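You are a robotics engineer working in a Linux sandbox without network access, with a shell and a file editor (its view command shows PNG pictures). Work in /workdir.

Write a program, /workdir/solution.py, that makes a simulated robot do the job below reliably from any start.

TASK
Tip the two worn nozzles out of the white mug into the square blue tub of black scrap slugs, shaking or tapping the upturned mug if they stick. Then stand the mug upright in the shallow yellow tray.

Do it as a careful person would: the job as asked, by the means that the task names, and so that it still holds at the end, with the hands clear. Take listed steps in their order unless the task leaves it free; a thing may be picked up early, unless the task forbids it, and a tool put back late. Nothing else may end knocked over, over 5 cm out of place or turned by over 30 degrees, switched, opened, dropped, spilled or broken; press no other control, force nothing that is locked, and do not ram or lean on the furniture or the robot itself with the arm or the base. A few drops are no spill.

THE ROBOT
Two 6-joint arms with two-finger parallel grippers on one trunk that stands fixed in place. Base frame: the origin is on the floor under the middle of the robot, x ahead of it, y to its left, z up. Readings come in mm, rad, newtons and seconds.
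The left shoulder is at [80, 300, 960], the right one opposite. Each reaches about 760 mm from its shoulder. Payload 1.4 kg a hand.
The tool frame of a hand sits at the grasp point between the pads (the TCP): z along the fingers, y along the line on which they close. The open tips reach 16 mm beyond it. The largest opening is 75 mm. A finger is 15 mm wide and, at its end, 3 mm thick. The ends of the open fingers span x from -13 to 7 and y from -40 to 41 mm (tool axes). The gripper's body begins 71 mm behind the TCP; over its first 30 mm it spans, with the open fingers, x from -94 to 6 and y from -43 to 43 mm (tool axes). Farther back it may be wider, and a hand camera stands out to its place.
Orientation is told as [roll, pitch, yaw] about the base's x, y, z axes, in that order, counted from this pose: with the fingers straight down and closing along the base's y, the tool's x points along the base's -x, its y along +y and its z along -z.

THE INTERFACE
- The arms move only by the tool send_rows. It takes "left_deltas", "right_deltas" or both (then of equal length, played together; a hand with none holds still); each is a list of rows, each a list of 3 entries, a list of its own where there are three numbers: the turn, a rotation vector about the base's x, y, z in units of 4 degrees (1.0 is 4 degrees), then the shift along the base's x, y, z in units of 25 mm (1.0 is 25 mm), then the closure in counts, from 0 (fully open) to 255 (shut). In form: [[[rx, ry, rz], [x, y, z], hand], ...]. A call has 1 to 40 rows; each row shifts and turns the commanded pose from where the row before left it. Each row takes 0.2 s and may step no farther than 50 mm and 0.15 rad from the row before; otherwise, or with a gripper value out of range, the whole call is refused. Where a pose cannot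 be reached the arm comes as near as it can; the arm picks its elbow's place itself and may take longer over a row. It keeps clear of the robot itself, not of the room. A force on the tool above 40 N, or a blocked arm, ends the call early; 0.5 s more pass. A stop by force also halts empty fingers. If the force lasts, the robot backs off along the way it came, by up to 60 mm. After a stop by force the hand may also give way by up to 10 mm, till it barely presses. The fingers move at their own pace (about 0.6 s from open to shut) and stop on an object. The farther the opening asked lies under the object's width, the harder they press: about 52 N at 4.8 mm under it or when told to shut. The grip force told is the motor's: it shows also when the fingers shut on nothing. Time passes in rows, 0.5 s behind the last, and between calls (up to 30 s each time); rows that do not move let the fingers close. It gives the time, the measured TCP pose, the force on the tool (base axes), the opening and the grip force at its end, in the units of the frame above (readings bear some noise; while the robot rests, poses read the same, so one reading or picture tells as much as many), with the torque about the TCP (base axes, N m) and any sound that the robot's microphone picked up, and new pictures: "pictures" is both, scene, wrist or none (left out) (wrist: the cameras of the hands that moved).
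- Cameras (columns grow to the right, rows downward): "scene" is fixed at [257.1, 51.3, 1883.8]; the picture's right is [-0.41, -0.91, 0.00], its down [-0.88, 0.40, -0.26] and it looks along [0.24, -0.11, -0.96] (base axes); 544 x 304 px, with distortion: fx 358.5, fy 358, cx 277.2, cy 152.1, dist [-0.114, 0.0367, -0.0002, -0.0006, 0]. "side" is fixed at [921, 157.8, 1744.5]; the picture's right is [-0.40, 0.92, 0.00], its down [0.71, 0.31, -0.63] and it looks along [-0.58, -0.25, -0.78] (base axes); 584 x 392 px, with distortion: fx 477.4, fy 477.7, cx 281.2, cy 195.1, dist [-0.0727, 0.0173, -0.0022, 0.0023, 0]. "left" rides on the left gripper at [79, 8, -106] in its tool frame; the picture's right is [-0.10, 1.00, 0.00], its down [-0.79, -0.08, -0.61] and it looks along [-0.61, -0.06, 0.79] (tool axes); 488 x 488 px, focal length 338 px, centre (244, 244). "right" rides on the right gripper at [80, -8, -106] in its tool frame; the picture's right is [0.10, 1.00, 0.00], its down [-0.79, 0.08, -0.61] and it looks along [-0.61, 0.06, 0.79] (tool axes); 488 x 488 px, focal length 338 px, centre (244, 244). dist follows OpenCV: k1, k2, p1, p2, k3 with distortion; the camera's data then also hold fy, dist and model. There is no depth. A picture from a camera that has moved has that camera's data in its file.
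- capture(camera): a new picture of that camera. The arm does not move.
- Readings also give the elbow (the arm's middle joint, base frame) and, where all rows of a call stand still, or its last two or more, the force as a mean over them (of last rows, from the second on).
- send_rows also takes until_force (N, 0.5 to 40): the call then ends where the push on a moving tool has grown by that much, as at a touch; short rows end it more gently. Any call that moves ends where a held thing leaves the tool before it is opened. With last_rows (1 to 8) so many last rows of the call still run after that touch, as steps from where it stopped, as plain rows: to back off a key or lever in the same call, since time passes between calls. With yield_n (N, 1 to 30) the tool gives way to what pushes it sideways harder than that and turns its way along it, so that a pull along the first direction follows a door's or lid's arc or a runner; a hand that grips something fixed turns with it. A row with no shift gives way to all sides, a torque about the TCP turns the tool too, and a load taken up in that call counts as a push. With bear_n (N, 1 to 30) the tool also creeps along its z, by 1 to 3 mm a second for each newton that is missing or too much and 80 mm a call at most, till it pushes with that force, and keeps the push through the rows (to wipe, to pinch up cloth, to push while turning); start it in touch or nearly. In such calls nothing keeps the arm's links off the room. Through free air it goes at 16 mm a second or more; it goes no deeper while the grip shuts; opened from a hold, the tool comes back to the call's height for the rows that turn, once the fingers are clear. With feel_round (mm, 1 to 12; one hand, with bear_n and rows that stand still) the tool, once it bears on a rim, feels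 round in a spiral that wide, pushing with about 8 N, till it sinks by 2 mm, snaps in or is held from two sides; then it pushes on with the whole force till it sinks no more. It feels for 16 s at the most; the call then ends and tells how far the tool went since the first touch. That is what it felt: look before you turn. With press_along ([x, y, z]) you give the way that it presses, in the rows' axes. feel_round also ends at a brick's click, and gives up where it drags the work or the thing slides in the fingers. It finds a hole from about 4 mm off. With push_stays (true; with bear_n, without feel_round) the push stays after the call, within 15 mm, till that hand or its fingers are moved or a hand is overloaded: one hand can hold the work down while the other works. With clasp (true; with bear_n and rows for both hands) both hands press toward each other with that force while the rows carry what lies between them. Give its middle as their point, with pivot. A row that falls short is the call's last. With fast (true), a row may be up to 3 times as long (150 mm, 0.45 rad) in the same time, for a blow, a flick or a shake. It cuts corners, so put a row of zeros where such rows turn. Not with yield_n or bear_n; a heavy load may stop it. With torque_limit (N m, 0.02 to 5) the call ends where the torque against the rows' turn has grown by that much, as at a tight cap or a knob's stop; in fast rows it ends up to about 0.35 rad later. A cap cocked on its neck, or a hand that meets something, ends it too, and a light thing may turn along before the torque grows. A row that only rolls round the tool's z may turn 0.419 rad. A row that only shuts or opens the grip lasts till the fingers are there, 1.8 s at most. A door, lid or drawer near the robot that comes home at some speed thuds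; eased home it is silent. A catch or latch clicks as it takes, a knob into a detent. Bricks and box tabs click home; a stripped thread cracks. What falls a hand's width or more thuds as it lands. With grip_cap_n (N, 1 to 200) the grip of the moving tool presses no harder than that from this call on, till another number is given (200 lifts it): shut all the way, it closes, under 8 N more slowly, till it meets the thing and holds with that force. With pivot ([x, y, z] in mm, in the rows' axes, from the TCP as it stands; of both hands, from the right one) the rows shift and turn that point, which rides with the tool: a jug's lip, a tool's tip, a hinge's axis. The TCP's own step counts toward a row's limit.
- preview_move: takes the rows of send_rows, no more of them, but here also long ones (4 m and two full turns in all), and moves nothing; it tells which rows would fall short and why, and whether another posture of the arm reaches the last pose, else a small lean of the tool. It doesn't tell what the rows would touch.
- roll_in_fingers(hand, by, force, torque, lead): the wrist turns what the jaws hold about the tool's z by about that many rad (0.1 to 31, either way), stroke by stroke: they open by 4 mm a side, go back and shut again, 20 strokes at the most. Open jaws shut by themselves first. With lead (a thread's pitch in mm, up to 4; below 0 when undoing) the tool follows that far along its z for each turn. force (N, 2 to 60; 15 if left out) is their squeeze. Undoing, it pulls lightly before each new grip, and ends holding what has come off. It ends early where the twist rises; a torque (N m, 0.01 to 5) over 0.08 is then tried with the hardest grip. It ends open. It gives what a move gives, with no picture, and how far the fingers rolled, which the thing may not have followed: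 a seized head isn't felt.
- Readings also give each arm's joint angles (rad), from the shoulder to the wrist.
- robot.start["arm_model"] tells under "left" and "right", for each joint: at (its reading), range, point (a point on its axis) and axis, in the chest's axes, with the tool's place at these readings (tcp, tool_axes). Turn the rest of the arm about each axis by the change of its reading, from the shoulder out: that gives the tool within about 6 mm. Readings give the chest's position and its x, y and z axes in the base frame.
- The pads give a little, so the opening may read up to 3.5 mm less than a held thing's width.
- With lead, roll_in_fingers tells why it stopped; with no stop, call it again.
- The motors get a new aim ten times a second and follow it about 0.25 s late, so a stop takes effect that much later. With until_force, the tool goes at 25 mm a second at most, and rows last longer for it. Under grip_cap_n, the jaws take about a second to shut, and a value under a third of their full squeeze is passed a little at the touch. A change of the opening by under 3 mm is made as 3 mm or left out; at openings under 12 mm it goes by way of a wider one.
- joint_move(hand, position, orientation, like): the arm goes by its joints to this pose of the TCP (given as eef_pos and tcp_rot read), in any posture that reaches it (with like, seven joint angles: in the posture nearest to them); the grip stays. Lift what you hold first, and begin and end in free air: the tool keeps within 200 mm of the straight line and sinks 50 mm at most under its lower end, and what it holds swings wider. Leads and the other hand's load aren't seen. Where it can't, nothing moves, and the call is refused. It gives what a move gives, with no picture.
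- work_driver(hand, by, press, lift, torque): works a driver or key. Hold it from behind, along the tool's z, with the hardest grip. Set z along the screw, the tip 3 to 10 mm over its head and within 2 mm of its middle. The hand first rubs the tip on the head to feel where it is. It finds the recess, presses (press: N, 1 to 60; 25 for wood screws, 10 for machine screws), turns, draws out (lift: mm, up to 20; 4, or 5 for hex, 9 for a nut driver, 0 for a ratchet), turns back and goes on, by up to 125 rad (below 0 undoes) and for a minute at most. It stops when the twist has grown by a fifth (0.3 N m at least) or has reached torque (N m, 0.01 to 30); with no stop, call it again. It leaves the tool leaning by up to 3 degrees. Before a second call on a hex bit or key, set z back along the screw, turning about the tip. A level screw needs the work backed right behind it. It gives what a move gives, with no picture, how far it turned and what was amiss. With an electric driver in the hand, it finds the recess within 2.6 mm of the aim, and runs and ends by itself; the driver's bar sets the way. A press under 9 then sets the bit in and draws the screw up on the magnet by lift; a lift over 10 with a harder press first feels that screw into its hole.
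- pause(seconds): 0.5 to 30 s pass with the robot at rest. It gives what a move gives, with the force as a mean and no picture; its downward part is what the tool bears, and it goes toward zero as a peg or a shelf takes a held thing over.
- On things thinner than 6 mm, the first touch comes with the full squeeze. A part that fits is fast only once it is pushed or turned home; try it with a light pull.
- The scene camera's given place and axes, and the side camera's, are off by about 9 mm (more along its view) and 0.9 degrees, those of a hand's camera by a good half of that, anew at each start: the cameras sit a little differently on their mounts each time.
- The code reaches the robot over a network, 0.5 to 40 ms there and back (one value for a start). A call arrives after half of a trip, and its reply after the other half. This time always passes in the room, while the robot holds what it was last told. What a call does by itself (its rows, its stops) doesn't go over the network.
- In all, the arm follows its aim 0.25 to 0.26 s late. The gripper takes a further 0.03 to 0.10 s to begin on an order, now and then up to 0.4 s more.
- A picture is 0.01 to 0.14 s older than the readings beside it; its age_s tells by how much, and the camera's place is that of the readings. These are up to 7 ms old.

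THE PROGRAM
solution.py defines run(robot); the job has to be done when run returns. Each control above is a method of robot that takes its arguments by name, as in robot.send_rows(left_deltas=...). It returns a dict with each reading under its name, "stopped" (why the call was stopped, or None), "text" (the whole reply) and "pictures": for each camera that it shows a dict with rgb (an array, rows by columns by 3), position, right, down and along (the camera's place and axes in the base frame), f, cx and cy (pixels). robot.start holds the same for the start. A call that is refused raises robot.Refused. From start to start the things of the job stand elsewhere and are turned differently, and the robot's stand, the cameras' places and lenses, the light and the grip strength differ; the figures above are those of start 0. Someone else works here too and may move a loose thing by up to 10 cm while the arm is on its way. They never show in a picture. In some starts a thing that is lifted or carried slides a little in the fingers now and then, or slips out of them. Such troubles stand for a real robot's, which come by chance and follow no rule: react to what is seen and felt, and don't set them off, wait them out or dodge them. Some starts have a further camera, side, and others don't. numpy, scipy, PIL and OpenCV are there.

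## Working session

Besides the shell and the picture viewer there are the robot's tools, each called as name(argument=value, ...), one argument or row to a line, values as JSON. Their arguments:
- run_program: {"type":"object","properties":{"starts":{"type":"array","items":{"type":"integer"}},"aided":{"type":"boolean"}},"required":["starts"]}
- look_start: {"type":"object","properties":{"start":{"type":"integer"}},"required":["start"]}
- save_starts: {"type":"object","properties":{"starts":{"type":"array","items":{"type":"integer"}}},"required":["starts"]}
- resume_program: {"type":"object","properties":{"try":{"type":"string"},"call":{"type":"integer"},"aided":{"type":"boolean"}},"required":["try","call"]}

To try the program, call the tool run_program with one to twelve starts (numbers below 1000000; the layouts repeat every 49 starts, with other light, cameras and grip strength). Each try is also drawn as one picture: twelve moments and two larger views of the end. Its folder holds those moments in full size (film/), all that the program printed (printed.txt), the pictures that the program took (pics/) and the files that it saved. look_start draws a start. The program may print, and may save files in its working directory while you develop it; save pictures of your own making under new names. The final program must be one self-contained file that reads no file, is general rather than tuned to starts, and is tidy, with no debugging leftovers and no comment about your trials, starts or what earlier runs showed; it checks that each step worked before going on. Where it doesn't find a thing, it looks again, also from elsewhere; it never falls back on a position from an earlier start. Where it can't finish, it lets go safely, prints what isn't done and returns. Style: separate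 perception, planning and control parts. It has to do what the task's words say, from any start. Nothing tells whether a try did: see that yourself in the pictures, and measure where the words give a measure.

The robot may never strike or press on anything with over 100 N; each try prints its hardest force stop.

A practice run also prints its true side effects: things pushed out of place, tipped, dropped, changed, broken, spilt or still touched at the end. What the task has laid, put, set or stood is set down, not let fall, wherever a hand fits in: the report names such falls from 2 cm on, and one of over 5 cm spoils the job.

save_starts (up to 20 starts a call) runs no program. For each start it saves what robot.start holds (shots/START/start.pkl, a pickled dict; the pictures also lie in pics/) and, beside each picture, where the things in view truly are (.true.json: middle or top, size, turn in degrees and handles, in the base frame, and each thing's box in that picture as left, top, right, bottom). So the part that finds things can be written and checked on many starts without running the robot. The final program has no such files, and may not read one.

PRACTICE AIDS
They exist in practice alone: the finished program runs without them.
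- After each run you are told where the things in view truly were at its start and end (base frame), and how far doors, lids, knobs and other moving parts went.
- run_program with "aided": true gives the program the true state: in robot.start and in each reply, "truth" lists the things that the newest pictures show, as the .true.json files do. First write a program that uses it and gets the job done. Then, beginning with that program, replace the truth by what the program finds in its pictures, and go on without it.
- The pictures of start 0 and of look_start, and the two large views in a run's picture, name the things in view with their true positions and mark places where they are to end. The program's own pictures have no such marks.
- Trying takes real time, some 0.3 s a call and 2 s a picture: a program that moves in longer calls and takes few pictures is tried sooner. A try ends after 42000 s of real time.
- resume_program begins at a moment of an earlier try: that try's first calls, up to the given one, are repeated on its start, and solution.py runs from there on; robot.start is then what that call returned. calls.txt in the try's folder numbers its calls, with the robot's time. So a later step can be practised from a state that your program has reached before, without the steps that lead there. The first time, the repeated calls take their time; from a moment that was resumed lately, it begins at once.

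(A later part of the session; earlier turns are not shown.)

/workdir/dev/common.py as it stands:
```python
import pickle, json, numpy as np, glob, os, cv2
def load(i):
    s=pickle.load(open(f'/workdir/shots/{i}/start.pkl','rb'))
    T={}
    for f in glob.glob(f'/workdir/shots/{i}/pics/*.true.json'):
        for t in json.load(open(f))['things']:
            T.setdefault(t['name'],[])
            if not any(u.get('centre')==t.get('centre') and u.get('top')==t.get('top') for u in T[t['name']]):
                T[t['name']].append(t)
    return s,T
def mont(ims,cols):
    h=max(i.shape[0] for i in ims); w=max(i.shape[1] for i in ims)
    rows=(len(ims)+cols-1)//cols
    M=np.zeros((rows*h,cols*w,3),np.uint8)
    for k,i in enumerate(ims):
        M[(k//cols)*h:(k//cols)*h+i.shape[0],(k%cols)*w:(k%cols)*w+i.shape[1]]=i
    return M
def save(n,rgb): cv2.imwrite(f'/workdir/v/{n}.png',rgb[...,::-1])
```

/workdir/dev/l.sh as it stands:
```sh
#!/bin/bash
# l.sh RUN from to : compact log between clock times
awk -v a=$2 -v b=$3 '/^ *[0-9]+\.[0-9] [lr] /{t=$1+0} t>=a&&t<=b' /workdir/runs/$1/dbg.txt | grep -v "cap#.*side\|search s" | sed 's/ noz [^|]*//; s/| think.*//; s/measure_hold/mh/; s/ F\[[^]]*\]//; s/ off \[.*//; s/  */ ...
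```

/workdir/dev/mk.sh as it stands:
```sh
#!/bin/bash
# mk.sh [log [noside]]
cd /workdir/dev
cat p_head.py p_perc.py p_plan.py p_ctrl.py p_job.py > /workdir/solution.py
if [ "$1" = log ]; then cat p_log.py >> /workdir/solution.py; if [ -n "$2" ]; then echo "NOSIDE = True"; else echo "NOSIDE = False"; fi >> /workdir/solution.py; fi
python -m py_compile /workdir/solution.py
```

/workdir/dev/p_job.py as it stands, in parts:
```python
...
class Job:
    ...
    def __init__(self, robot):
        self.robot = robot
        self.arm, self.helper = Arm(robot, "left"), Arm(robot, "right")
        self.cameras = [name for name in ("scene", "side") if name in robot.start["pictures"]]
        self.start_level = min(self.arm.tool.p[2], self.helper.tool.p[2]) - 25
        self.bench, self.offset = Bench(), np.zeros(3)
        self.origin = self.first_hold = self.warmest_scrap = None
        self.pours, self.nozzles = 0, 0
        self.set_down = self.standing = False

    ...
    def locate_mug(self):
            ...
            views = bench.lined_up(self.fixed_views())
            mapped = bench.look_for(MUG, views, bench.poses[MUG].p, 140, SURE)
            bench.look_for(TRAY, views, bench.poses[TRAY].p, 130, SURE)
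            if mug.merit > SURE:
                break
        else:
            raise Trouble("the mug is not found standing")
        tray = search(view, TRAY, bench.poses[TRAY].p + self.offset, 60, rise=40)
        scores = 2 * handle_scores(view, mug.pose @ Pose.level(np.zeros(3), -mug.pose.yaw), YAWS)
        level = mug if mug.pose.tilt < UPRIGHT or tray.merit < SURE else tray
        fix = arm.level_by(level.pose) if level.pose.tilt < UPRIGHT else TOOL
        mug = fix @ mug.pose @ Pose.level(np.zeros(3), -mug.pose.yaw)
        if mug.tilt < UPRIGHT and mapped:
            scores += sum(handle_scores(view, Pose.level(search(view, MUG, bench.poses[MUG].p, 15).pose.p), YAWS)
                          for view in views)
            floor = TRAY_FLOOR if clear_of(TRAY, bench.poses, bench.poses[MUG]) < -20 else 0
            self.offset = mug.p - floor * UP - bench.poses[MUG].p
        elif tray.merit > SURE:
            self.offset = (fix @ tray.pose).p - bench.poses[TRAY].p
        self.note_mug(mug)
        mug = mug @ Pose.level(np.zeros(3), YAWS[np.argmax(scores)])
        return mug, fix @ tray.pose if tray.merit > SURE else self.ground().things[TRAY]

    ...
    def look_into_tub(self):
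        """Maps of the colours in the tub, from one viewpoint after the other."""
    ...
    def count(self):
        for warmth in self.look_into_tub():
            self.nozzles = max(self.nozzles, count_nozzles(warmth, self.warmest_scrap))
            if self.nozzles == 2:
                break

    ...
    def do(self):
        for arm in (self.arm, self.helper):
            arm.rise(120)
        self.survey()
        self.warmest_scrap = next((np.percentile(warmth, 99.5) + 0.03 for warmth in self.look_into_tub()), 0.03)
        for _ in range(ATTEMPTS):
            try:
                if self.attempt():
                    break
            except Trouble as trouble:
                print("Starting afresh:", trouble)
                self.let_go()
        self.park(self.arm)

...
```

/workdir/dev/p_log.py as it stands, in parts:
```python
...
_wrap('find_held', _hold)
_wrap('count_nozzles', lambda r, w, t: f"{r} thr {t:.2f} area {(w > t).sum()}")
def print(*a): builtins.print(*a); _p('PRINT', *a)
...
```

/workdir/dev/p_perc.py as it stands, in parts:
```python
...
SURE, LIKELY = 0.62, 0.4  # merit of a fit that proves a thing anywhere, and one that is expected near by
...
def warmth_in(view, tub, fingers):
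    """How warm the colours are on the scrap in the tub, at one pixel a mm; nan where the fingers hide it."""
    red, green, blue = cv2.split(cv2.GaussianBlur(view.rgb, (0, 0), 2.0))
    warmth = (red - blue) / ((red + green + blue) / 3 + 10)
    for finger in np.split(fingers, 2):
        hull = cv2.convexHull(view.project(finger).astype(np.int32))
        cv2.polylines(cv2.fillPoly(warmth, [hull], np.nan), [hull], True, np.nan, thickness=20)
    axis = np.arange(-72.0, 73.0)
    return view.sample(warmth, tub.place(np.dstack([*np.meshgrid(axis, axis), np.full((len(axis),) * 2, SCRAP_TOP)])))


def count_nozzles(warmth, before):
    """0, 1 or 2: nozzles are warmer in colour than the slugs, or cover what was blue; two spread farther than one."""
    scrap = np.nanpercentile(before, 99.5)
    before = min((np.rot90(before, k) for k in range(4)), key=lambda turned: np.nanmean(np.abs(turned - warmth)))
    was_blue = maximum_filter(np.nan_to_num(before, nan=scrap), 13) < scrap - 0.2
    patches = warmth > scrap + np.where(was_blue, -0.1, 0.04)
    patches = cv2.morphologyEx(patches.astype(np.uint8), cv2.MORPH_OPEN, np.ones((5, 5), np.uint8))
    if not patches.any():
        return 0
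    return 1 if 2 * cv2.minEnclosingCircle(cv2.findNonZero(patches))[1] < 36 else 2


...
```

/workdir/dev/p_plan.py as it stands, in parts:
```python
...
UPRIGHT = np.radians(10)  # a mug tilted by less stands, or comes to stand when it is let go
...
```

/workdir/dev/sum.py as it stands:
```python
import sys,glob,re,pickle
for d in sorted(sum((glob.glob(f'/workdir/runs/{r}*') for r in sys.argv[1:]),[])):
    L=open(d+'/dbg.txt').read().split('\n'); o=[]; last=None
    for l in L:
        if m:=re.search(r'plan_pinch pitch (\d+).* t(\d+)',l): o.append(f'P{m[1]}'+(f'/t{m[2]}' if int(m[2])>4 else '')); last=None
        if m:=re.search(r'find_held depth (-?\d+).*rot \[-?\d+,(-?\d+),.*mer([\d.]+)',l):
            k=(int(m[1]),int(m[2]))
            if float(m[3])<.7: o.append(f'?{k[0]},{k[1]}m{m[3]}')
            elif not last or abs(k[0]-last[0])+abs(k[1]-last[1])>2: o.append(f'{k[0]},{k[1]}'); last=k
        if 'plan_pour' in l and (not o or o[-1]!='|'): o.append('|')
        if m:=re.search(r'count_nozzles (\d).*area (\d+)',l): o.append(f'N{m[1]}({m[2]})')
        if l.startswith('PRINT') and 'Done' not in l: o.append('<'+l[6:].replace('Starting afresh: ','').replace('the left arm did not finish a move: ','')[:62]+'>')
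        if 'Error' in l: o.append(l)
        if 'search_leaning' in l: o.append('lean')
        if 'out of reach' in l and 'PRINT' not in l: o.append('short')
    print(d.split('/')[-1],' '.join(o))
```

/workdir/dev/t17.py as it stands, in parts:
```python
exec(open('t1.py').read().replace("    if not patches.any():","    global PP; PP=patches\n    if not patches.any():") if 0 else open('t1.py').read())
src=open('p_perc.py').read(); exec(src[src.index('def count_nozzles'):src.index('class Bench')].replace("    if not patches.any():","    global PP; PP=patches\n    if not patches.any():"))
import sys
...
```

View /workdir/v/m.png

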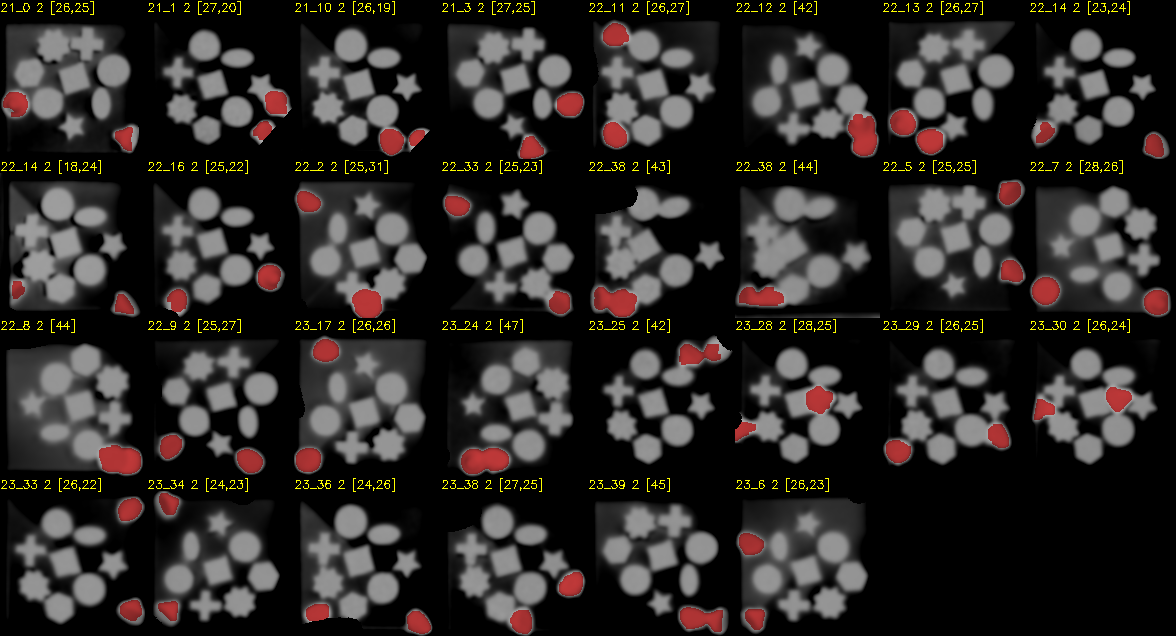

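```bash
cd /workdir/dev && python - <<'EOF'
def sub(f, a, b):
    s=open(f).read(); assert s.count(a)==1,(f,a,s.count(a)); open(f,'w').write(s.replace(a,b))
sub('p_perc.py','np.arange(-72.0, 73.0)','np.arange(-69.0, 70.0)')
sub('p_perc.py','[1] < 36 else','[1] < 35 else')
sub('p_perc.py','''    scrap = np.nanpercentile(before, 99.5)
''','''    before = np.zeros_like(warmth) if before is None else before
    scrap = np.nanpercentile(before, 99.5)
''')
sub('p_job.py',"self.warmest_scrap = next((np.percentile(warmth, 99.5) + 0.03 for warmth in self.look_into_tub()), 0.03)","self.tub_before = next(self.look_into_tub(), None)")
sub('p_job.py',"self.first_hold = self.warmest_scrap = None","self.first_hold = self.tub_before = None")
sub('p_job.py',"count_nozzles(warmth, self.warmest_scrap)","count_nozzles(warmth, self.tub_before)")
sub('p_log.py','''f"{r} thr {t:.2f} area {(w > t).sum()}"''','''f"{r} area 0"''')
sub('sum.py',"o.append(f'N{m[1]}({m[2]})')","o.append(f'N{m[1]}')")
EOF
./l.sh 023_start36 38 62 | grep -v "track left\|>track_mug" | cut -c1-130; ./l.sh 023_start38 38 58 | grep -v "track left\|>track_mug" | cut -c1-130
```

```text
 38.0 l pour>carry n7 at[574,315,975] e[0,1,4][-0,-1,0] g4.8 
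 cap#11 left pour>carry>mh mug [575,282,870] y-172 t6
 find_held depth -9 moved [-12,2,-40] rot [-1,2,1] sup0.80 mer0.84 at [574,284,868] t5
PRINT Starting afresh: the mug has slid in the fingers
 cap#12 left let_go>put_back>mh mug [576,282,870] y-172 t6
 find_held depth -9 moved [-11,2,-40] rot [-1,2,1] sup0.81 mer0.83 at [574,284,868] t5
 40.3 l let_go>put_back>lower n7 at[568,321,974] e[2,-1,-5][0,0,-0] g4.8 
 cap#13 left let_go>put_back>lower>mh mug [573,283,870] y-172 t2
 find_held depth -9 moved [-11,2,-40] rot [-1,2,1] sup0.83 mer0.85 at [575,283,869] t0
 43.0 l let_go>put_back>lower n10 at[565,322,964] e[-1,0,1][0,1,-0] g4.8 
 45.4 l let_go>release n4 at[565,321,964] e[-1,-1,1][0,1,-0] g45.6 
 47.9 l let_go>release n10 at[565,320,1036] e[-0,-0,3][0,-1,-0] g45.6 
 49.3 r let_go>park n4 at[301,-449,1061] e[1,1,-0][1,0,0] g75.0 
 52.4 l let_go>park n13 at[302,450,1061] e[2,0,-0][0,-0,-0] g45.6 
 55.4 l locate_mug n12 at[460,233,1059] e[-3,0,0][-0,-0,-0] g45.6 
 cap#14 left locate_mug mug [569,283,860] y-172 t0
 search left mug [562,281,865] y0 t0.4 sup0.99 mer0.99 d1.6
 cap#15 scene locate_mug mug [569,283,860] y-172 t0
 search left tray [499,101,856] y129 t0.8 sup0.61 mer0.60 d14.1
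 plan_pinch pitch 60 mug [563,281,865] y-170 t0
 59.5 l pick_up n7 at[540,315,1033] e[-1,-1,6][0,-1,-0] g45.6 
 61.1 l pick_up n5 at[564,321,1001] e[-4,-1,3][0,0,0] g45.6 
 38.1 l pick_up n4 at[588,159,927] e[0,-1,-3][-0,0,-0] g10.8 
 cap#10 left pick_up>mh mug [573,129,860] y-178 t2
 find_held depth 29 moved [4,-3,2] rot [1,-2,-1] sup0.80 mer0.75 at [577,127,861] t3
 40.2 l pick_up n7 at[590,159,928] e[2,-1,-2][-1,-0,-0] g10.8 
 plan_stand [577,-7,862] room 23 True
 42.2 l pour>carry n7 at[592,157,979] e[0,1,4][-0,-1,0] g4.4 
 cap#11 left pour>carry>mh mug [591,127,866] y-164 t8
 find_held depth -11 moved [-15,3,-34] rot [-6,-5,4] sup0.64 mer0.63 at [597,132,869] t9
PRINT Starting afresh: the mug has slid in the fingers
 cap#12 left let_go>put_back>mh mug [591,127,866] y-164 t8
 find_held depth -11 moved [-15,3,-34] rot [-6,-5,4] sup0.64 mer0.63 at [597,132,869] t9
 44.7 l let_go>put_back>lower n8 at[604,168,981] e[0,-2,3][0,-1,-0] g3.3 
 cap#13 left let_go>put_back>lower>mh mug [594,128,874] y-171 t2
 find_held depth -13 moved [-18,3,-34] rot [-5,-5,4] sup0.65 mer0.63 at [596,128,874] t2
 47.5 l let_go>put_back>lower n10 at[603,170,968] e[-3,0,3][-0,0,0] g3.3 
 49.2 l let_go>release n4 at[604,170,968] e[-2,0,4][-0,-0,0] g46.0 
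 52.0 l let_go>release n11 at[605,171,1024] e[1,1,-7][0,1,-0] g46.0 
 53.3 r let_go>park n4 at[301,-450,1058] e[1,0,-0][1,0,-0] g75.0 
 57.5 l let_go>park n18 at[304,450,1060] e[4,-0,1][-0,-0,-0] g46.0 
```

```bash
cd /workdir/dev && python - <<'EOF'
def sub(f, a, b):
    s=open(f).read(); assert s.count(a)==1,(f,a,s.count(a)); open(f,'w').write(s.replace(a,b))
sub('p_job.py','''        scores = 2 * handle_scores''','''        tray_seen = tray.merit > SURE and tray.doubt < 4
        scores = 2 * handle_scores''')
sub('p_job.py','mug.pose.tilt < UPRIGHT or tray.merit < SURE else tray','mug.pose.tilt < UPRIGHT or not tray_seen else tray')
sub('p_job.py','elif tray.merit > SURE:','elif tray_seen:')
sub('p_job.py','fix @ tray.pose if tray.merit > SURE else','fix @ tray.pose if tray_seen else')
from common import *
print([i for i in range(40) if 'side' not in load(i)[0]['pictures']])
EOF
./mk.sh log noside
```

```text
[]
```

run_program(
  starts=[53,64,67,68,69,70,71,72,75,76,80,81],
  aided=true,
)

```text
start 53: the program ran to its end; ended at 100 s after 60 calls; force stops 0; side effects: none; picture: runs/024_start53/film.png
truly, at the start (base frame, mm): mug middle [452.0, 344.0, 907.0], turned 180.0 degrees; slug tub middle [453.0, -59.0, 895.0], turned 148.0 degrees; flush nozzle middle [485.0, 344.0, 877.0], turned -90.0 degrees; flush nozzle middle [455.0, 344.0, 877.0], turned -90.0 degrees; count tray top [470.0, 209.0, 864.0], turned -90.0 degrees; star slug middle [433.0, -94.0, 871.0], turned -35.0 degrees; round slug middle [466.0, -87.0, 871.0], turned -107.0 degrees; oval slug middle [420.0, -59.0, 871.0], turned 55.0 degrees; hexagon slug middle [497.0, -71.0, 871.0], turned -37.0 degrees; square slug middle [455.0, -52.0, 871.0],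 turned -49.0 degrees; round slug middle [427.0, -24.0, 871.0], turned 83.0 degrees; spline slug middle [490.0, -38.0, 885.0], turned -151.0 degrees; shop rag middle [600.0, -360.0, 687.0], its own corners [[513.0, -281.0, 686.0], [512.0, -441.0, 686.0], [689.0, -449.0, 686.0], [688.0, -272.0, 686.0]], 99% lying open; cross slug middle [463.0, -16.0, 871.0], turned 61.0 degrees; wire cutter three length handwheel middle [277.0, 90.0, 787.0], turned to 0.0 degrees (shut 0.0, open 360.0); wire cutter three wire speed switch middle [503.0, 793.0, 599.0], turned to 60.0 degrees (shut 0.0, open 60.0)
truly, at the end (base frame, mm): mug middle [455.0, 222.0, 911.0], turned 150.0 degrees; slug tub middle [453.0, -59.0, 895.0], turned 148.0 degrees; flush nozzle middle [456.0, 14.0, 873.0], turned -73.0 degrees; flush nozzle middle [373.0, -83.0, 873.0], turned -171.0 degrees; count tray top [470.0, 209.0, 864.0], turned -90.0 degrees; counting tray middle [470.0, 209.0, 875.0], turned -90.0 degrees; star slug middle [433.0, -94.0, 871.0], turned -35.0 degrees; round slug middle [466.0, -87.0, 871.0], turned -107.0 degrees; oval slug middle [420.0, -59.0, 871.0], turned 55.0 degrees; wire cutter three length handwheel middle [277.0, 90.0, 787.0], turned to 0.0 degrees (shut 0.0, open 360.0)
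truly, parts that move: wire cutter three length handwheel turns from 0 (shut) to 360 (open) degrees: 0 at the start, 0 to 0 on the way, 0 at the end; wire cutter three wire speed switch turns from 0 (shut) to 60 (open) degrees: 60 at the start, 60 to 60 on the way, 60 at the end; wire cutter three toggle clamp turns from 0 (shut) to 72 (open) degrees: -0 at the start, -0 to -0 on the way, -0 at the end; wire cutter three clamp arm turns from 0 (shut) to 72 (open) degrees: 1 at the start, 1 to 1 on the way, 1 at the end; wire cutter three clamp pad slides from 0 (shut) to 2 (open) mm: -0 at the start, -0 to -0 on the way, -0 at the end
Done: both nozzles are in the tub and the mug stands in the tray.

start 64: the program ran to its end; ended at 105 s after 57 calls; force stops 0; side effects: none; picture: runs/024_start64/film.png
truly, at the start (base frame, mm): mug middle [502.0, 257.0, 907.0], turned 180.0 degrees; slug tub middle [489.0, -168.0, 895.0], turned -113.0 degrees; flush nozzle middle [535.0, 257.0, 877.0], turned -90.0 degrees; flush nozzle middle [505.0, 257.0, 877.0], turned -90.0 degrees; count tray top [464.0, 87.0, 864.0], turned 7.0 degrees; round slug middle [459.0, -200.0, 871.0], turned -178.0 degrees; cross slug middle [444.0, -165.0, 871.0], turned 161.0 degrees; oval slug middle [494.0, -201.0, 871.0], turned 154.0 degrees; square slug middle [482.0, -167.0, 871.0], turned 51.0 degrees; spline slug middle [462.0, -135.0, 885.0], turned -52.0 degrees; star slug middle [527.0, -182.0, 871.0], turned 64.0 degrees; round slug middle [514.0, -151.0, 871.0], turned -8.0 degrees; hexagon slug middle [494.0, -123.0, 871.0], turned 62.0 degrees; counting tray middle [464.0, 87.0, 875.0], turned 7.0 degrees; wire cutter three length handwheel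 middle [327.0, 40.0, 787.0], turned to 0.0 degrees (shut 0.0, open 360.0); shop rag middle [650.0, -410.0, 687.0], its own corners [[563.0, -331.0, 686.0], [562.0, -491.0, 686.0], [739.0, -499.0, 686.0], [738.0, -322.0, 686.0]], 99% lying open
truly, at the end (base frame, mm): mug middle [448.0, 109.0, 911.0], turned 128.0 degrees; slug tub middle [489.0, -168.0, 895.0], turned -113.0 degrees; flush nozzle middle [530.0, -122.0, 873.0], turned -163.0 degrees; count tray top [464.0, 87.0, 864.0], turned 7.0 degrees; round slug middle [459.0, -200.0, 871.0], turned -178.0 degrees; oval slug middle [494.0, -201.0, 871.0], turned 154.0 degrees; cross slug middle [444.0, -165.0, 871.0], turned 161.0 degrees; square slug middle [482.0, -167.0, 871.0], turned 51.0 degrees; spline slug middle [462.0, -135.0, 885.0], turned -51.0 degrees; star slug middle [527.0, -182.0, 871.0], turned 64.0 degrees; round slug middle [514.0, -151.0, 871.0], turned -8.0 degrees; hexagon slug middle [494.0, -123.0, 871.0], turned 62.0 degrees; counting tray middle [464.0, 87.0, 875.0], turned 7.0 degrees
truly, parts that move: wire cutter three length handwheel turns from 0 (shut) to 360 (open) degrees: 0 at the start, 0 to 0 on the way, 0 at the end; wire cutter three toggle clamp turns from 0 (shut) to 72 (open) degrees: -0 at the start, -0 to -0 on the way, -0 at the end; wire cutter three clamp arm turns from 0 (shut) to 72 (open) degrees: 1 at the start, 1 to 1 on the way, 1 at the end; wire cutter three clamp pad slides from 0 (shut) to 2 (open) mm: -0 at the start, -0 to -0 on the way, -0 at the end
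Done: both nozzles are in the tub and the mug stands in the tray.

start 67: the program ran to its end; ended at 132 s after 77 calls; force stops 0; side effects: none; picture: runs/024_start67/film.png
truly, at the start (base frame, mm): mug middle [431.0, 210.0, 907.0], turned 180.0 degrees; slug tub middle [463.0, -114.0, 895.0], turned -81.0 degrees; flush nozzle middle [464.0, 210.0, 877.0], turned -90.0 degrees; flush nozzle middle [434.0, 210.0, 877.0], turned -90.0 degrees; count tray top [487.0, 74.0, 864.0], turned 76.0 degrees; round slug middle [454.0, -157.0, 871.0], turned -146.0 degrees; cross slug middle [424.0, -135.0, 871.0], turned -168.0 degrees; oval slug middle [485.0, -139.0, 871.0], turned -174.0 degrees; square slug middle [456.0, -117.0, 871.0], turned 83.0 degrees; spline slug middle [423.0, -100.0, 885.0], turned -20.0 degrees; star slug middle [502.0, -106.0, 871.0], turned 96.0 degrees; round slug middle [475.0, -86.0, 871.0], turned 24.0 degrees; wire cutter three length handwheel middle [327.0, 90.0, 787.0], turned to 0.0 degrees (shut 0.0, open 360.0); hexagon slug middle [443.0, -73.0, 871.0], turned 94.0 degrees; counting tray middle [487.0, 74.0, 875.0], turned 76.0 degrees; shop rag middle [650.0, -360.0, 687.0], its own corners [[563.0, -281.0, 686.0], [562.0, -441.0, 686.0], [739.0, -449.0, 686.0], [738.0, -272.0, 686.0]], 99% lying open
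truly, at the end (base frame, mm): mug middle [474.0, 73.0, 911.0], turned 175.0 degrees; slug tub middle [463.0, -114.0, 895.0], turned -81.0 degrees; flush nozzle middle [397.0, -64.0, 877.0], turned 169.0 degrees; flush nozzle middle [412.0, -79.0, 873.0], turned -170.0 degrees; count tray top [487.0, 74.0, 864.0], turned 76.0 degrees; round slug middle [454.0, -157.0, 871.0], turned -146.0 degrees; cross slug middle [424.0, -135.0, 871.0], turned -168.0 degrees; oval slug middle [485.0, -139.0, 871.0], turned -174.0 degrees; spline slug middle [423.0, -100.0, 885.0], turned -20.0 degrees; square slug middle [456.0, -117.0, 871.0], turned 83.0 degrees; star slug middle [502.0, -106.0, 871.0], turned 96.0 degrees; hexagon slug middle [443.0, -73.0, 871.0], turned 94.0 degrees; round slug middle [475.0, -86.0, 871.0], turned 24.0 degrees
truly, parts that move: wire cutter three length handwheel turns from 0 (shut) to 360 (open) degrees: 0 at the start, 0 to 0 on the way, 0 at the end; wire cutter three toggle clamp turns from 0 (shut) to 72 (open) degrees: -0 at the start, -0 to -0 on the way, -0 at the end; wire cutter three clamp arm turns from 0 (shut) to 72 (open) degrees: 1 at the start, 1 to 1 on the way, 1 at the end; wire cutter three clamp pad slides from 0 (shut) to 2 (open) mm: -0 at the start, -0 to -0 on the way, -0 at the end
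Starting afresh: the mug has slid in the fingers
Done: both nozzles are in the tub and the mug stands in the tray.

start 68: the program ran to its end; ended at 108 s after 62 calls; force stops 0; side effects: none; picture: runs/024_start68/film.png
truly, at the start (base frame, mm): mug middle [502.0, 250.0, 907.0], turned 180.0 degrees; slug tub middle [494.0, -136.0, 895.0], turned -90.0 degrees; flush nozzle middle [535.0, 250.0, 877.0], turned -90.0 degrees; flush nozzle middle [505.0, 250.0, 877.0], turned -90.0 degrees; count tray top [537.0, 74.0, 864.0], turned 14.0 degrees; round slug middle [478.0, -177.0, 871.0], turned -155.0 degrees; cross slug middle [452.0, -150.0, 871.0], turned -177.0 degrees; oval slug middle [511.0, -164.0, 871.0], turned 176.0 degrees; square slug middle [487.0, -138.0, 871.0], turned 73.0 degrees; spline slug middle [457.0, -115.0, 885.0], turned -30.0 degrees; star slug middle [534.0, -135.0, 871.0], turned 87.0 degrees; round slug middle [511.0, -111.0, 871.0], turned 15.0 degrees; hexagon slug middle [481.0, -92.0, 871.0], turned 84.0 degrees; wire cutter three length handwheel middle [327.0, 90.0, 787.0], turned to 0.0 degrees (shut 0.0, open 360.0); counting tray middle [537.0, 74.0, 875.0], turned 14.0 degrees; shop rag middle [650.0, -360.0, 687.0], its own corners [[563.0, -281.0, 686.0], [562.0, -441.0, 686.0], [739.0, -449.0, 686.0], [738.0, -272.0, 686.0]], 99% lying open
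truly, at the end (base frame, mm): mug middle [522.0, 96.0, 911.0], turned 131.0 degrees; slug tub middle [494.0, -136.0, 895.0], turned -90.0 degrees; flush nozzle middle [534.0, -75.0, 877.0], turned -175.0 degrees; count tray top [537.0, 74.0, 864.0], turned 14.0 degrees; round slug middle [478.0, -177.0, 871.0], turned -155.0 degrees; cross slug middle [452.0, -150.0, 871.0], turned -177.0 degrees; oval slug middle [511.0, -164.0, 871.0], turned 176.0 degrees; spline slug middle [457.0, -115.0, 885.0], turned -30.0 degrees; square slug middle [487.0, -138.0, 871.0], turned 73.0 degrees; star slug middle [534.0, -135.0, 871.0], turned 87.0 degrees
truly, parts that move: wire cutter three length handwheel turns from 0 (shut) to 360 (open) degrees: 0 at the start, 0 to 0 on the way, 0 at the end; wire cutter three toggle clamp turns from 0 (shut) to 72 (open) degrees: -0 at the start, -0 to -0 on the way, -0 at the end; wire cutter three clamp arm turns from 0 (shut) to 72 (open) degrees: 1 at the start, 1 to 1 on the way, 1 at the end
Done: both nozzles are in the tub and the mug stands in the tray.

start 69: the program ran to its end; ended at 100 s after 55 calls; force stops 0; side effects: none; picture: runs/024_start69/film.png
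truly, at the start (base frame, mm): mug middle [502.0, 258.0, 907.0], turned 180.0 degrees; slug tub middle [513.0, -70.0, 895.0], turned 22.0 degrees; flush nozzle middle [535.0, 258.0, 877.0], turned -90.0 degrees; flush nozzle middle [505.0, 258.0, 877.0], turned -90.0 degrees; count tray top [520.0, 123.0, 864.0], turned -90.0 degrees; hexagon slug middle [477.0, -99.0, 871.0], turned -163.0 degrees; clover slug middle [509.0, -114.0, 871.0], turned 90.0 degrees; spline slug middle [508.0, -112.0, 885.0], turned 83.0 degrees; cross slug middle [542.0, -104.0, 871.0], turned -65.0 degrees; round slug middle [483.0, -64.0, 871.0], turned 127.0 degrees; square slug middle [517.0, -76.0, 871.0], turned -174.0 degrees; round slug middle [557.0, -69.0, 871.0], turned -43.0 degrees; counting tray middle [520.0, 123.0, 875.0], turned -90.0 degrees; wire cutter three length handwheel middle [327.0, 40.0, 787.0], turned to 0.0 degrees (shut 0.0, open 360.0); star slug middle [496.0, -33.0, 871.0], turned -161.0 degrees; oval slug middle [533.0, -43.0, 871.0], turned -71.0 degrees
truly, at the end (base frame, mm): mug middle [506.0, 130.0, 911.0], turned 158.0 degrees; slug tub middle [513.0, -70.0, 895.0], turned 22.0 degrees; flush nozzle middle [537.0, -76.0, 886.0], turned -136.0 degrees; flush nozzle middle [511.0, -48.0, 880.0], turned 9.0 degrees; count tray top [520.0, 123.0, 864.0], turned -90.0 degrees; spline slug middle [508.0, -112.0, 885.0], turned 83.0 degrees; hexagon slug middle [477.0, -99.0, 871.0], turned -163.0 degrees; clover slug middle [509.0, -114.0, 871.0], turned 90.0 degrees; counting tray middle [520.0, 123.0, 875.0], turned -90.0 degrees
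truly, parts that move: wire cutter three length handwheel turns from 0 (shut) to 360 (open) degrees: 0 at the start, 0 to 0 on the way, 0 at the end; wire cutter three toggle clamp turns from 0 (shut) to 72 (open) degrees: -0 at the start, -0 to -0 on the way, -0 at the end; wire cutter three clamp arm turns from 0 (shut) to 72 (open) degrees: 1 at the start, 1 to 1 on the way, 1 at the end; wire cutter three clamp pad slides from 0 (shut) to 2 (open) mm: -0 at the start, -0 to -0 on the way, -0 at the end
Done: both nozzles are in the tub and the mug stands in the tray.

start 70: the program ran to its end; ended at 101 s after 56 calls; force stops 0; side effects: none; picture: runs/024_start70/film.png
truly, at the start (base frame, mm): mug middle [502.0, 220.0, 907.0], turned 180.0 degrees; slug tub middle [555.0, -77.0, 895.0], turned -92.0 degrees; flush nozzle middle [535.0, 220.0, 877.0], turned -90.0 degrees; flush nozzle middle [505.0, 220.0, 877.0], turned -90.0 degrees; count tray top [542.0, 87.0, 864.0], turned -96.0 degrees; round slug middle [538.0, -117.0, 871.0], turned -157.0 degrees; cross slug middle [512.0, -90.0, 871.0], turned -179.0 degrees; oval slug middle [571.0, -106.0, 871.0], turned 175.0 degrees; square slug middle [548.0, -78.0, 871.0], turned 71.0 degrees; spline slug middle [518.0, -55.0, 885.0], turned -31.0 degrees; wire cutter three length handwheel middle [327.0, 40.0, 787.0], turned to 0.0 degrees (shut 0.0, open 360.0); star slug middle [595.0, -77.0, 871.0], turned 85.0 degrees; round slug middle [573.0, -52.0, 871.0], turned 13.0 degrees; hexagon slug middle [543.0, -33.0, 871.0], turned 83.0 degrees; counting tray middle [542.0, 87.0, 875.0], turned -96.0 degrees; shop rag middle [650.0, -410.0, 687.0], its own corners [[563.0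, -331.0, 686.0], [562.0, -491.0, 686.0], [739.0, -499.0, 686.0], [738.0, -322.0, 686.0]], 99% lying open
truly, at the end (base frame, mm): mug middle [525.0, 96.0, 911.0], turned 160.0 degrees; slug tub middle [555.0, -77.0, 895.0], turned -92.0 degrees; flush nozzle middle [503.0, -114.0, 873.0], turned -135.0 degrees; flush nozzle middle [615.0, -79.0, 885.0], turned -101.0 degrees; count tray top [542.0, 87.0, 864.0], turned -96.0 degrees
truly, parts that move: wire cutter three length handwheel turns from 0 (shut) to 360 (open) degrees: 0 at the start, 0 to 0 on the way, 0 at the end; wire cutter three toggle clamp turns from 0 (shut) to 72 (open) degrees: -0 at the start, -0 to -0 on the way, -0 at the end; wire cutter three clamp arm turns from 0 (shut) to 72 (open) degrees: 1 at the start, 1 to 1 on the way, 1 at the end; wire cutter three clamp pad slides from 0 (shut) to 2 (open) mm: -0 at the start, -0 to -0 on the way, -0 at the end
Done: both nozzles are in the tub and the mug stands in the tray.

start 71: the program ran to its end; ended at 100 s after 55 calls; force stops 0; side effects: none; picture: runs/024_start71/film.png
truly, at the start (base frame, mm): mug middle [398.0, 160.0, 907.0], turned 180.0 degrees; slug tub middle [446.0, -181.0, 895.0], turned 102.0 degrees; flush nozzle middle [401.0, 160.0, 877.0], turned -90.0 degrees; count tray top [416.0, 25.0, 864.0], turned -90.0 degrees; round slug middle [435.0, -209.0, 871.0], turned -153.0 degrees; hexagon slug middle [468.0, -221.0, 871.0], turned -83.0 degrees; star slug middle [407.0, -191.0, 871.0], turned -81.0 degrees; spline slug middle [487.0, -193.0, 885.0], turned 163.0 degrees; square slug middle [453.0, -178.0, 871.0], turned -95.0 degrees; oval slug middle [423.0, -157.0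, 871.0], turned 9.0 degrees; cross slug middle [484.0, -158.0, 871.0], turned 15.0 degrees; round slug middle [453.0, -138.0, 871.0], turned 37.0 degrees; counting tray middle [416.0, 25.0, 875.0], turned -90.0 degrees; shop rag middle [600.0, -410.0, 687.0], its own corners [[513.0, -331.0, 686.0], [512.0, -491.0, 686.0], [689.0, -499.0, 686.0], [688.0, -322.0, 686.0]], 99% lying open; wire cutter three length handwheel middle [277.0, 40.0, 787.0], turned to 0.0 degrees (shut 0.0, open 360.0)
truly, at the end (base frame, mm): mug middle [392.0, 32.0, 911.0], turned 166.0 degrees; slug tub middle [446.0, -181.0, 895.0], turned 102.0 degrees; flush nozzle middle [464.0, -206.0, 886.0], turned -132.0 degrees; count tray top [416.0, 25.0, 864.0], turned -90.0 degrees; round slug middle [435.0, -209.0, 871.0], turned -153.0 degrees; star slug middle [407.0, -191.0, 871.0], turned -81.0 degrees; hexagon slug middle [468.0, -221.0, 871.0], turned -83.0 degrees; spline slug middle [487.0, -193.0, 885.0], turned 163.0 degrees; square slug middle [453.0, -178.0, 871.0], turned -95.0 degrees; oval slug middle [422.0, -155.0, 871.0], turned 10.0 degrees; cross slug middle [484.0, -158.0, 871.0], turned 15.0 degrees; round slug middle [453.0, -138.0, 871.0], turned 37.0 degrees
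truly, parts that move: wire cutter three length handwheel turns from 0 (shut) to 360 (open) degrees: 0 at the start, 0 to 0 on the way, 0 at the end; wire cutter three toggle clamp turns from 0 (shut) to 72 (open) degrees: -0 at the start, -0 to -0 on the way, -0 at the end; wire cutter three clamp arm turns from 0 (shut) to 72 (open) degrees: 1 at the start, 1 to 1 on the way, 1 at the end; wire cutter three clamp pad slides from 0 (shut) to 2 (open) mm: -0 at the start, -0 to -0 on the way, -0 at the end
Done: both nozzles are in the tub and the mug stands in the tray.

start 72: the program ran to its end; ended at 102 s after 57 calls; force stops 0; side effects: none; picture: runs/024_start72/film.png
truly, at the start (base frame, mm): mug middle [441.0, 160.0, 907.0], turned 180.0 degrees; slug tub middle [547.0, -189.0, 895.0], turned 7.0 degrees; flush nozzle middle [474.0, 160.0, 877.0], turned -90.0 degrees; flush nozzle middle [444.0, 160.0, 877.0], turned -90.0 degrees; count tray top [439.0, 32.0, 864.0], turned -88.0 degrees; hexagon slug middle [505.0, -207.0, 871.0], turned -179.0 degrees; spline slug middle [531.0, -228.0, 885.0], turned 67.0 degrees; round slug middle [520.0, -175.0, 871.0], turned 112.0 degrees; square slug middle [550.0, -196.0, 871.0], turned 170.0 degrees; cross slug middle [566.0, -229.0, 871.0], turned -80.0 degrees; counting tray middle [439.0, 32.0, 875.0], turned -88.0 degrees; star slug middle [541.0, -149.0, 871.0], turned -176.0 degrees; wire cutter three length handwheel middle [327.0, 40.0, 787.0], turned to -0.0 degrees (shut 0.0, open 360.0); oval slug middle [573.0, -168.0, 871.0], turned -87.0 degrees; round slug middle [589.0, -200.0, 871.0], turned -58.0 degrees; shop rag middle [650.0, -410.0, 687.0], its own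 corners [[563.0, -331.0, 686.0], [562.0, -491.0, 686.0], [739.0, -499.0, 686.0], [738.0, -322.0, 686.0]], 99% lying open
truly, at the end (base frame, mm): mug middle [417.0, 45.0, 911.0], turned 163.0 degrees; slug tub middle [544.0, -186.0, 895.0], turned 7.0 degrees; flush nozzle middle [554.0, -164.0, 873.0], turned -133.0 degrees; count tray top [439.0, 32.0, 864.0], turned -88.0 degrees; spline slug middle [529.0, -226.0, 885.0], turned 68.0 degrees; hexagon slug middle [503.0, -204.0, 871.0], turned -178.0 degrees; clover slug middle [530.0, -227.0, 871.0], turned 75.0 degrees; cross slug middle [564.0, -226.0, 871.0], turned -79.0 degrees; round slug middle [517.0, -173.0, 871.0], turned 113.0 degrees; square slug middle [547.0, -193.0, 871.0], turned 171.0 degrees; round slug middle [587.0, -196.0, 871.0], turned -57.0 degrees; star slug middle [538.0, -146.0, 871.0], turned -175.0 degrees; oval slug middle [572.0, -165.0, 871.0], turned -87.0 degrees
truly, parts that move: wire cutter three length handwheel turns from 0 (shut) to 360 (open) degrees: -0 at the start, -0 to -0 on the way, 0 at the end; wire cutter three toggle clamp turns from 0 (shut) to 72 (open) degrees: -0 at the start, -0 to -0 on the way, -0 at the end; wire cutter three clamp arm turns from 0 (shut) to 72 (open) degrees: 1 at the start, 1 to 1 on the way, 1 at the end; wire cutter three clamp pad slides from 0 (shut) to 2 (open) mm: -0 at the start, -0 to -0 on the way, -0 at the end
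Done: both nozzles are in the tub and the mug stands in the tray.

start 75: the program ran to its end; ended at 114 s after 59 calls; force stops 0; side effects: none; picture: runs/024_start75/film.png
truly, at the start (base frame, mm): mug middle [452.0, 160.0, 907.0], turned 180.0 degrees; slug tub middle [540.0, -154.0, 895.0], turned 152.0 degrees; flush nozzle middle [485.0, 160.0, 877.0], turned -90.0 degrees; flush nozzle middle [455.0, 160.0, 877.0], turned -90.0 degrees; count tray top [470.0, 25.0, 864.0], turned -90.0 degrees; star slug middle [522.0, -190.0, 871.0], turned -31.0 degrees; oval slug middle [507.0, -156.0, 871.0], turned 59.0 degrees; round slug middle [554.0, -181.0, 871.0], turned -103.0 degrees; square slug middle [542.0, -147.0, 871.0], turned -45.0 degrees; round slug middle [512.0, -121.0, 871.0], turned 87.0 degrees; hexagon slug middle [585.0, -163.0, 871.0], turned -34.0 degrees; cross slug middle [547.0, -110.0, 871.0], turned 65.0 degrees; spline slug middle [576.0, -131.0, 885.0], turned -147.0 degrees; counting tray middle [470.0, 25.0, 875.0], turned -90.0 degrees; wire cutter three length handwheel middle [327.0, 40.0, 787.0], turned to 0.0 degrees (shut 0.0, open 360.0); shop rag middle [650.0, -410.0, 687.0], its own corners [[563.0, -331.0, 686.0], [562.0, -491.0, 686.0], [739.0, -499.0, 686.0], [738.0, -322.0, 686.0]], 99% lying open
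truly, at the end (base frame, mm): mug middle [467.0, 27.0, 911.0], turned 161.0 degrees; slug tub middle [540.0, -154.0, 895.0], turned 152.0 degrees; flush nozzle middle [521.0, -167.0, 874.0], turned -8.0 degrees; flush nozzle middle [462.0, -175.0, 873.0], turned -99.0 degrees; count tray top [470.0, 25.0, 864.0], turned -90.0 degrees; star slug middle [522.0, -190.0, 871.0], turned -31.0 degrees; oval slug middle [507.0, -156.0, 871.0], turned 59.0 degrees; round slug middle [554.0, -181.0, 871.0], turned -103.0 degrees; square slug middle [542.0, -147.0, 871.0], turned -45.0 degrees; round slug middle [511.0, -121.0, 871.0], turned 87.0 degrees; hexagon slug middle [585.0, -163.0, 871.0], turned -34.0 degrees
truly, parts that move: wire cutter three length handwheel turns from 0 (shut) to 360 (open) degrees: 0 at the start, 0 to 0 on the way, 0 at the end; wire cutter three toggle clamp turns from 0 (shut) to 72 (open) degrees: -0 at the start, -0 to -0 on the way, -0 at the end; wire cutter three clamp arm turns from 0 (shut) to 72 (open) degrees: 1 at the start, 1 to 1 on the way, 1 at the end
Done: both nozzles are in the tub and the mug stands in the tray.

start 76: the program ran to its end; ended at 105 s after 63 calls; force stops 0; side effects: none; picture: runs/024_start76/film.png
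truly, at the start (base frame, mm): mug middle [452.0, 270.0, 907.0], turned 180.0 degrees; slug tub middle [456.0, -72.0, 895.0], turned -113.0 degrees; flush nozzle middle [485.0, 270.0, 877.0], turned -90.0 degrees; flush nozzle middle [455.0, 270.0, 877.0], turned -90.0 degrees; count tray top [470.0, 135.0, 864.0], turned -90.0 degrees; round slug middle [426.0, -104.0, 871.0], turned -177.0 degrees; oval slug middle [461.0, -105.0, 871.0], turned 154.0 degrees; cross slug middle [411.0, -69.0, 871.0], turned 161.0 degrees; star slug middle [494.0, -86.0, 871.0], turned 64.0 degrees; square slug middle [449.0, -71.0, 871.0], turned 51.0 degrees; counting tray middle [470.0, 135.0, 875.0], turned -90.0 degrees; round slug middle [481.0, -55.0, 871.0], turned -7.0 degrees; spline slug middle [429.0, -39.0, 885.0], turned -52.0 degrees; wire cutter three length handwheel middle [277.0, 40.0, 787.0], turned to 0.0 degrees (shut 0.0, open 360.0); shop rag middle [600.0, -410.0, 687.0], its own corners [[513.0, -331.0, 686.0], [512.0, -491.0, 686.0], [689.0, -499.0, 686.0], [688.0, -322.0, 686.0]], 99% lying open; wire cutter three toggle clamp middle [716.0, -90.0, 1092.0], turned to -0.0 degrees (shut 0.0, open 72.0)
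truly, at the end (base frame, mm): mug middle [456.0, 142.0, 911.0], turned 151.0 degrees; slug tub middle [456.0, -72.0, 895.0], turned -113.0 degrees; flush nozzle middle [457.0, -50.0, 879.0], turned 106.0 degrees; count tray top [470.0, 135.0, 864.0], turned -90.0 degrees; counting tray middle [470.0, 135.0, 875.0], turned -90.0 degrees; round slug middle [426.0, -104.0, 871.0], turned -177.0 degrees; oval slug middle [461.0, -105.0, 871.0], turned 154.0 degrees; cross slug middle [411.0, -69.0, 871.0], turned 161.0 degrees; square slug middle [448.0, -71.0, 871.0], turned 51.0 degrees
truly, parts that move: wire cutter three length handwheel turns from 0 (shut) to 360 (open) degrees: 0 at the start, 0 to 0 on the way, 0 at the end; wire cutter three toggle clamp turns from 0 (shut) to 72 (open) degrees: -0 at the start, -0 to -0 on the way, -0 at the end; wire cutter three clamp arm turns from 0 (shut) to 72 (open) degrees: 1 at the start, 1 to 1 on the way, 1 at the end; wire cutter three clamp pad slides from 0 (shut) to 2 (open) mm: -0 at the start, -0 to -0 on the way, -0 at the end
Done: both nozzles are in the tub and the mug stands in the tray.

start 80: the program ran to its end; ended at 234 s after 140 calls; force stops 0; side effects: none; picture: runs/024_start80/film.png
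truly, at the start (base frame, mm): mug middle [502.0, 277.0, 907.0], turned 180.0 degrees; slug tub middle [494.0, -56.0, 895.0], turned -163.0 degrees; flush nozzle middle [535.0, 277.0, 877.0], turned -90.0 degrees; flush nozzle middle [505.0, 277.0, 877.0], turned -90.0 degrees; count tray top [517.0, 156.0, 864.0], turned 93.0 degrees; oval slug middle [472.0, -81.0, 871.0], turned 103.0 degrees; star slug middle [507.0, -94.0, 871.0], turned 14.0 degrees; counting tray middle [517.0, 156.0, 875.0], turned 93.0 degrees; round slug middle [450.0, -53.0, 871.0], turned 132.0 degrees; round slug middle [523.0, -65.0, 871.0], turned -58.0 degrees; square slug middle [490.0, -49.0, 871.0], turned 0.0 degrees; wire cutter three length handwheel middle [327.0, 40.0, 787.0], turned to 0.0 degrees (shut 0.0, open 360.0); cross slug middle [468.0, -20.0, 871.0], turned 110.0 degrees; hexagon slug middle [532.0, -31.0, 871.0], turned 11.0 degrees; spline slug middle [503.0, -14.0, 885.0], turned -103.0 degrees; shop rag middle [650.0, -410.0, 687.0], its own corners [[563.0, -331.0, 686.0], [562.0, -491.0, 686.0], [739.0, -499.0, 686.0], [738.0, -322.0, 686.0]], 99% lying open
truly, at the end (base frame, mm): mug middle [499.0, 162.0, 911.0], turned -174.0 degrees; slug tub middle [494.0, -56.0, 895.0], turned -163.0 degrees; flush nozzle middle [416.0, -14.0, 873.0], turned 35.0 degrees; count tray top [517.0, 156.0, 864.0], turned 93.0 degrees; counting tray middle [517.0, 156.0, 875.0], turned 93.0 degrees; oval slug middle [472.0, -81.0, 871.0], turned 103.0 degrees
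truly, parts that move: wire cutter three length handwheel turns from 0 (shut) to 360 (open) degrees: 0 at the start, 0 to 0 on the way, 0 at the end; wire cutter three toggle clamp turns from 0 (shut) to 72 (open) degrees: -0 at the start, -0 to -0 on the way, -0 at the end; wire cutter three clamp arm turns from 0 (shut) to 72 (open) degrees: 1 at the start, 1 to 1 on the way, 1 at the end
Starting afresh: the mug has slid in the fingers
Starting afresh: the mug has slid in the fingers
Starting afresh: the mug has slid in the fingers
Done: both nozzles are in the tub and the mug stands in the tray.

start 81: the program ran to its end; ended at 294 s after 133 calls; force stops 0; side effects: mug tipped; count tray was pushed out of place; picture: runs/024_start81/film.png
truly, at the start (base frame, mm): mug middle [502.0, 226.0, 907.0], turned 180.0 degrees; slug tub middle [534.0, -107.0, 895.0], turned -20.0 degrees; flush nozzle middle [535.0, 226.0, 877.0], turned -90.0 degrees; flush nozzle middle [505.0, 226.0, 877.0], turned -90.0 degrees; count tray top [520.0, 91.0, 864.0], turned -90.0 degrees; clover slug middle [502.0, -137.0, 871.0], turned 47.0 degrees; spline slug middle [502.0, -135.0, 885.0], turned 40.0 degrees; cross slug middle [533.0, -152.0, 871.0], turned -107.0 degrees; hexagon slug middle [489.0, -104.0, 871.0], turned 154.0 degrees; square slug middle [533.0, -115.0, 871.0], turned 143.0 degrees; round slug middle [567.0, -136.0, 871.0], turned -85.0 degrees; round slug middle [516.0, -83.0, 871.0], turned 85.0 degrees; oval slug middle [567.0, -101.0, 871.0], turned -114.0 degrees; wire cutter three length handwheel middle [327.0, 40.0, 787.0], turned to 0.0 degrees (shut 0.0, open 360.0); star slug middle [547.0, -69.0, 871.0], turned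 157.0 degrees; counting tray middle [520.0, 91.0, 875.0], turned -90.0 degrees
truly, at the end (base frame, mm): mug middle [445.0, 144.0, 891.0], turned 85.0 degrees; slug tub middle [541.0, -134.0, 895.0], turned -8.0 degrees; flush nozzle middle [466.0, 127.0, 873.0], turned -22.0 degrees; count tray top [513.0, 12.0, 864.0], turned -96.0 degrees; spline slug middle [516.0, -168.0, 885.0], turned 53.0 degrees; clover slug middle [516.0, -169.0, 871.0], turned 59.0 degrees; hexagon slug middle [496.0, -140.0, 871.0], turned 167.0 degrees; cross slug middle [549.0, -177.0, 871.0], turned -95.0 degrees; square slug middle [542.0, -141.0, 871.0], turned 156.0 degrees; round slug middle [518.0, -113.0, 871.0], turned 97.0 degrees; round slug middle [579.0, -155.0, 871.0], turned -73.0 degrees
truly, parts that move: wire cutter three length handwheel turns from 0 (shut) to 360 (open) degrees: 0 at the start, 0 to 0 on the way, 0 at the end; wire cutter three toggle clamp turns from 0 (shut) to 72 (open) degrees: -0 at the start, -0 to -0 on the way, -0 at the end; wire cutter three clamp arm turns from 0 (shut) to 72 (open) degrees: 1 at the start, 1 to 1 on the way, 1 at the end
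Starting afresh: the left arm did not finish a move: stopped in row 6 (left hand): the held thing left the tool; the commanded pose is now the measured one
Starting afresh: the mug is not found standing
Starting afresh: the mug is not found standing
Starting afresh: the mug is not found standing
Starting afresh: the mug is not found standing
Starting afresh: the mug is not found standing
Starting afresh: the mug is not found standing
Starting afresh: the mug is not found standing
Not done: 0 of the 2 nozzles seen in the tub.
Not done: the mug is not seen standing in the tray.
```

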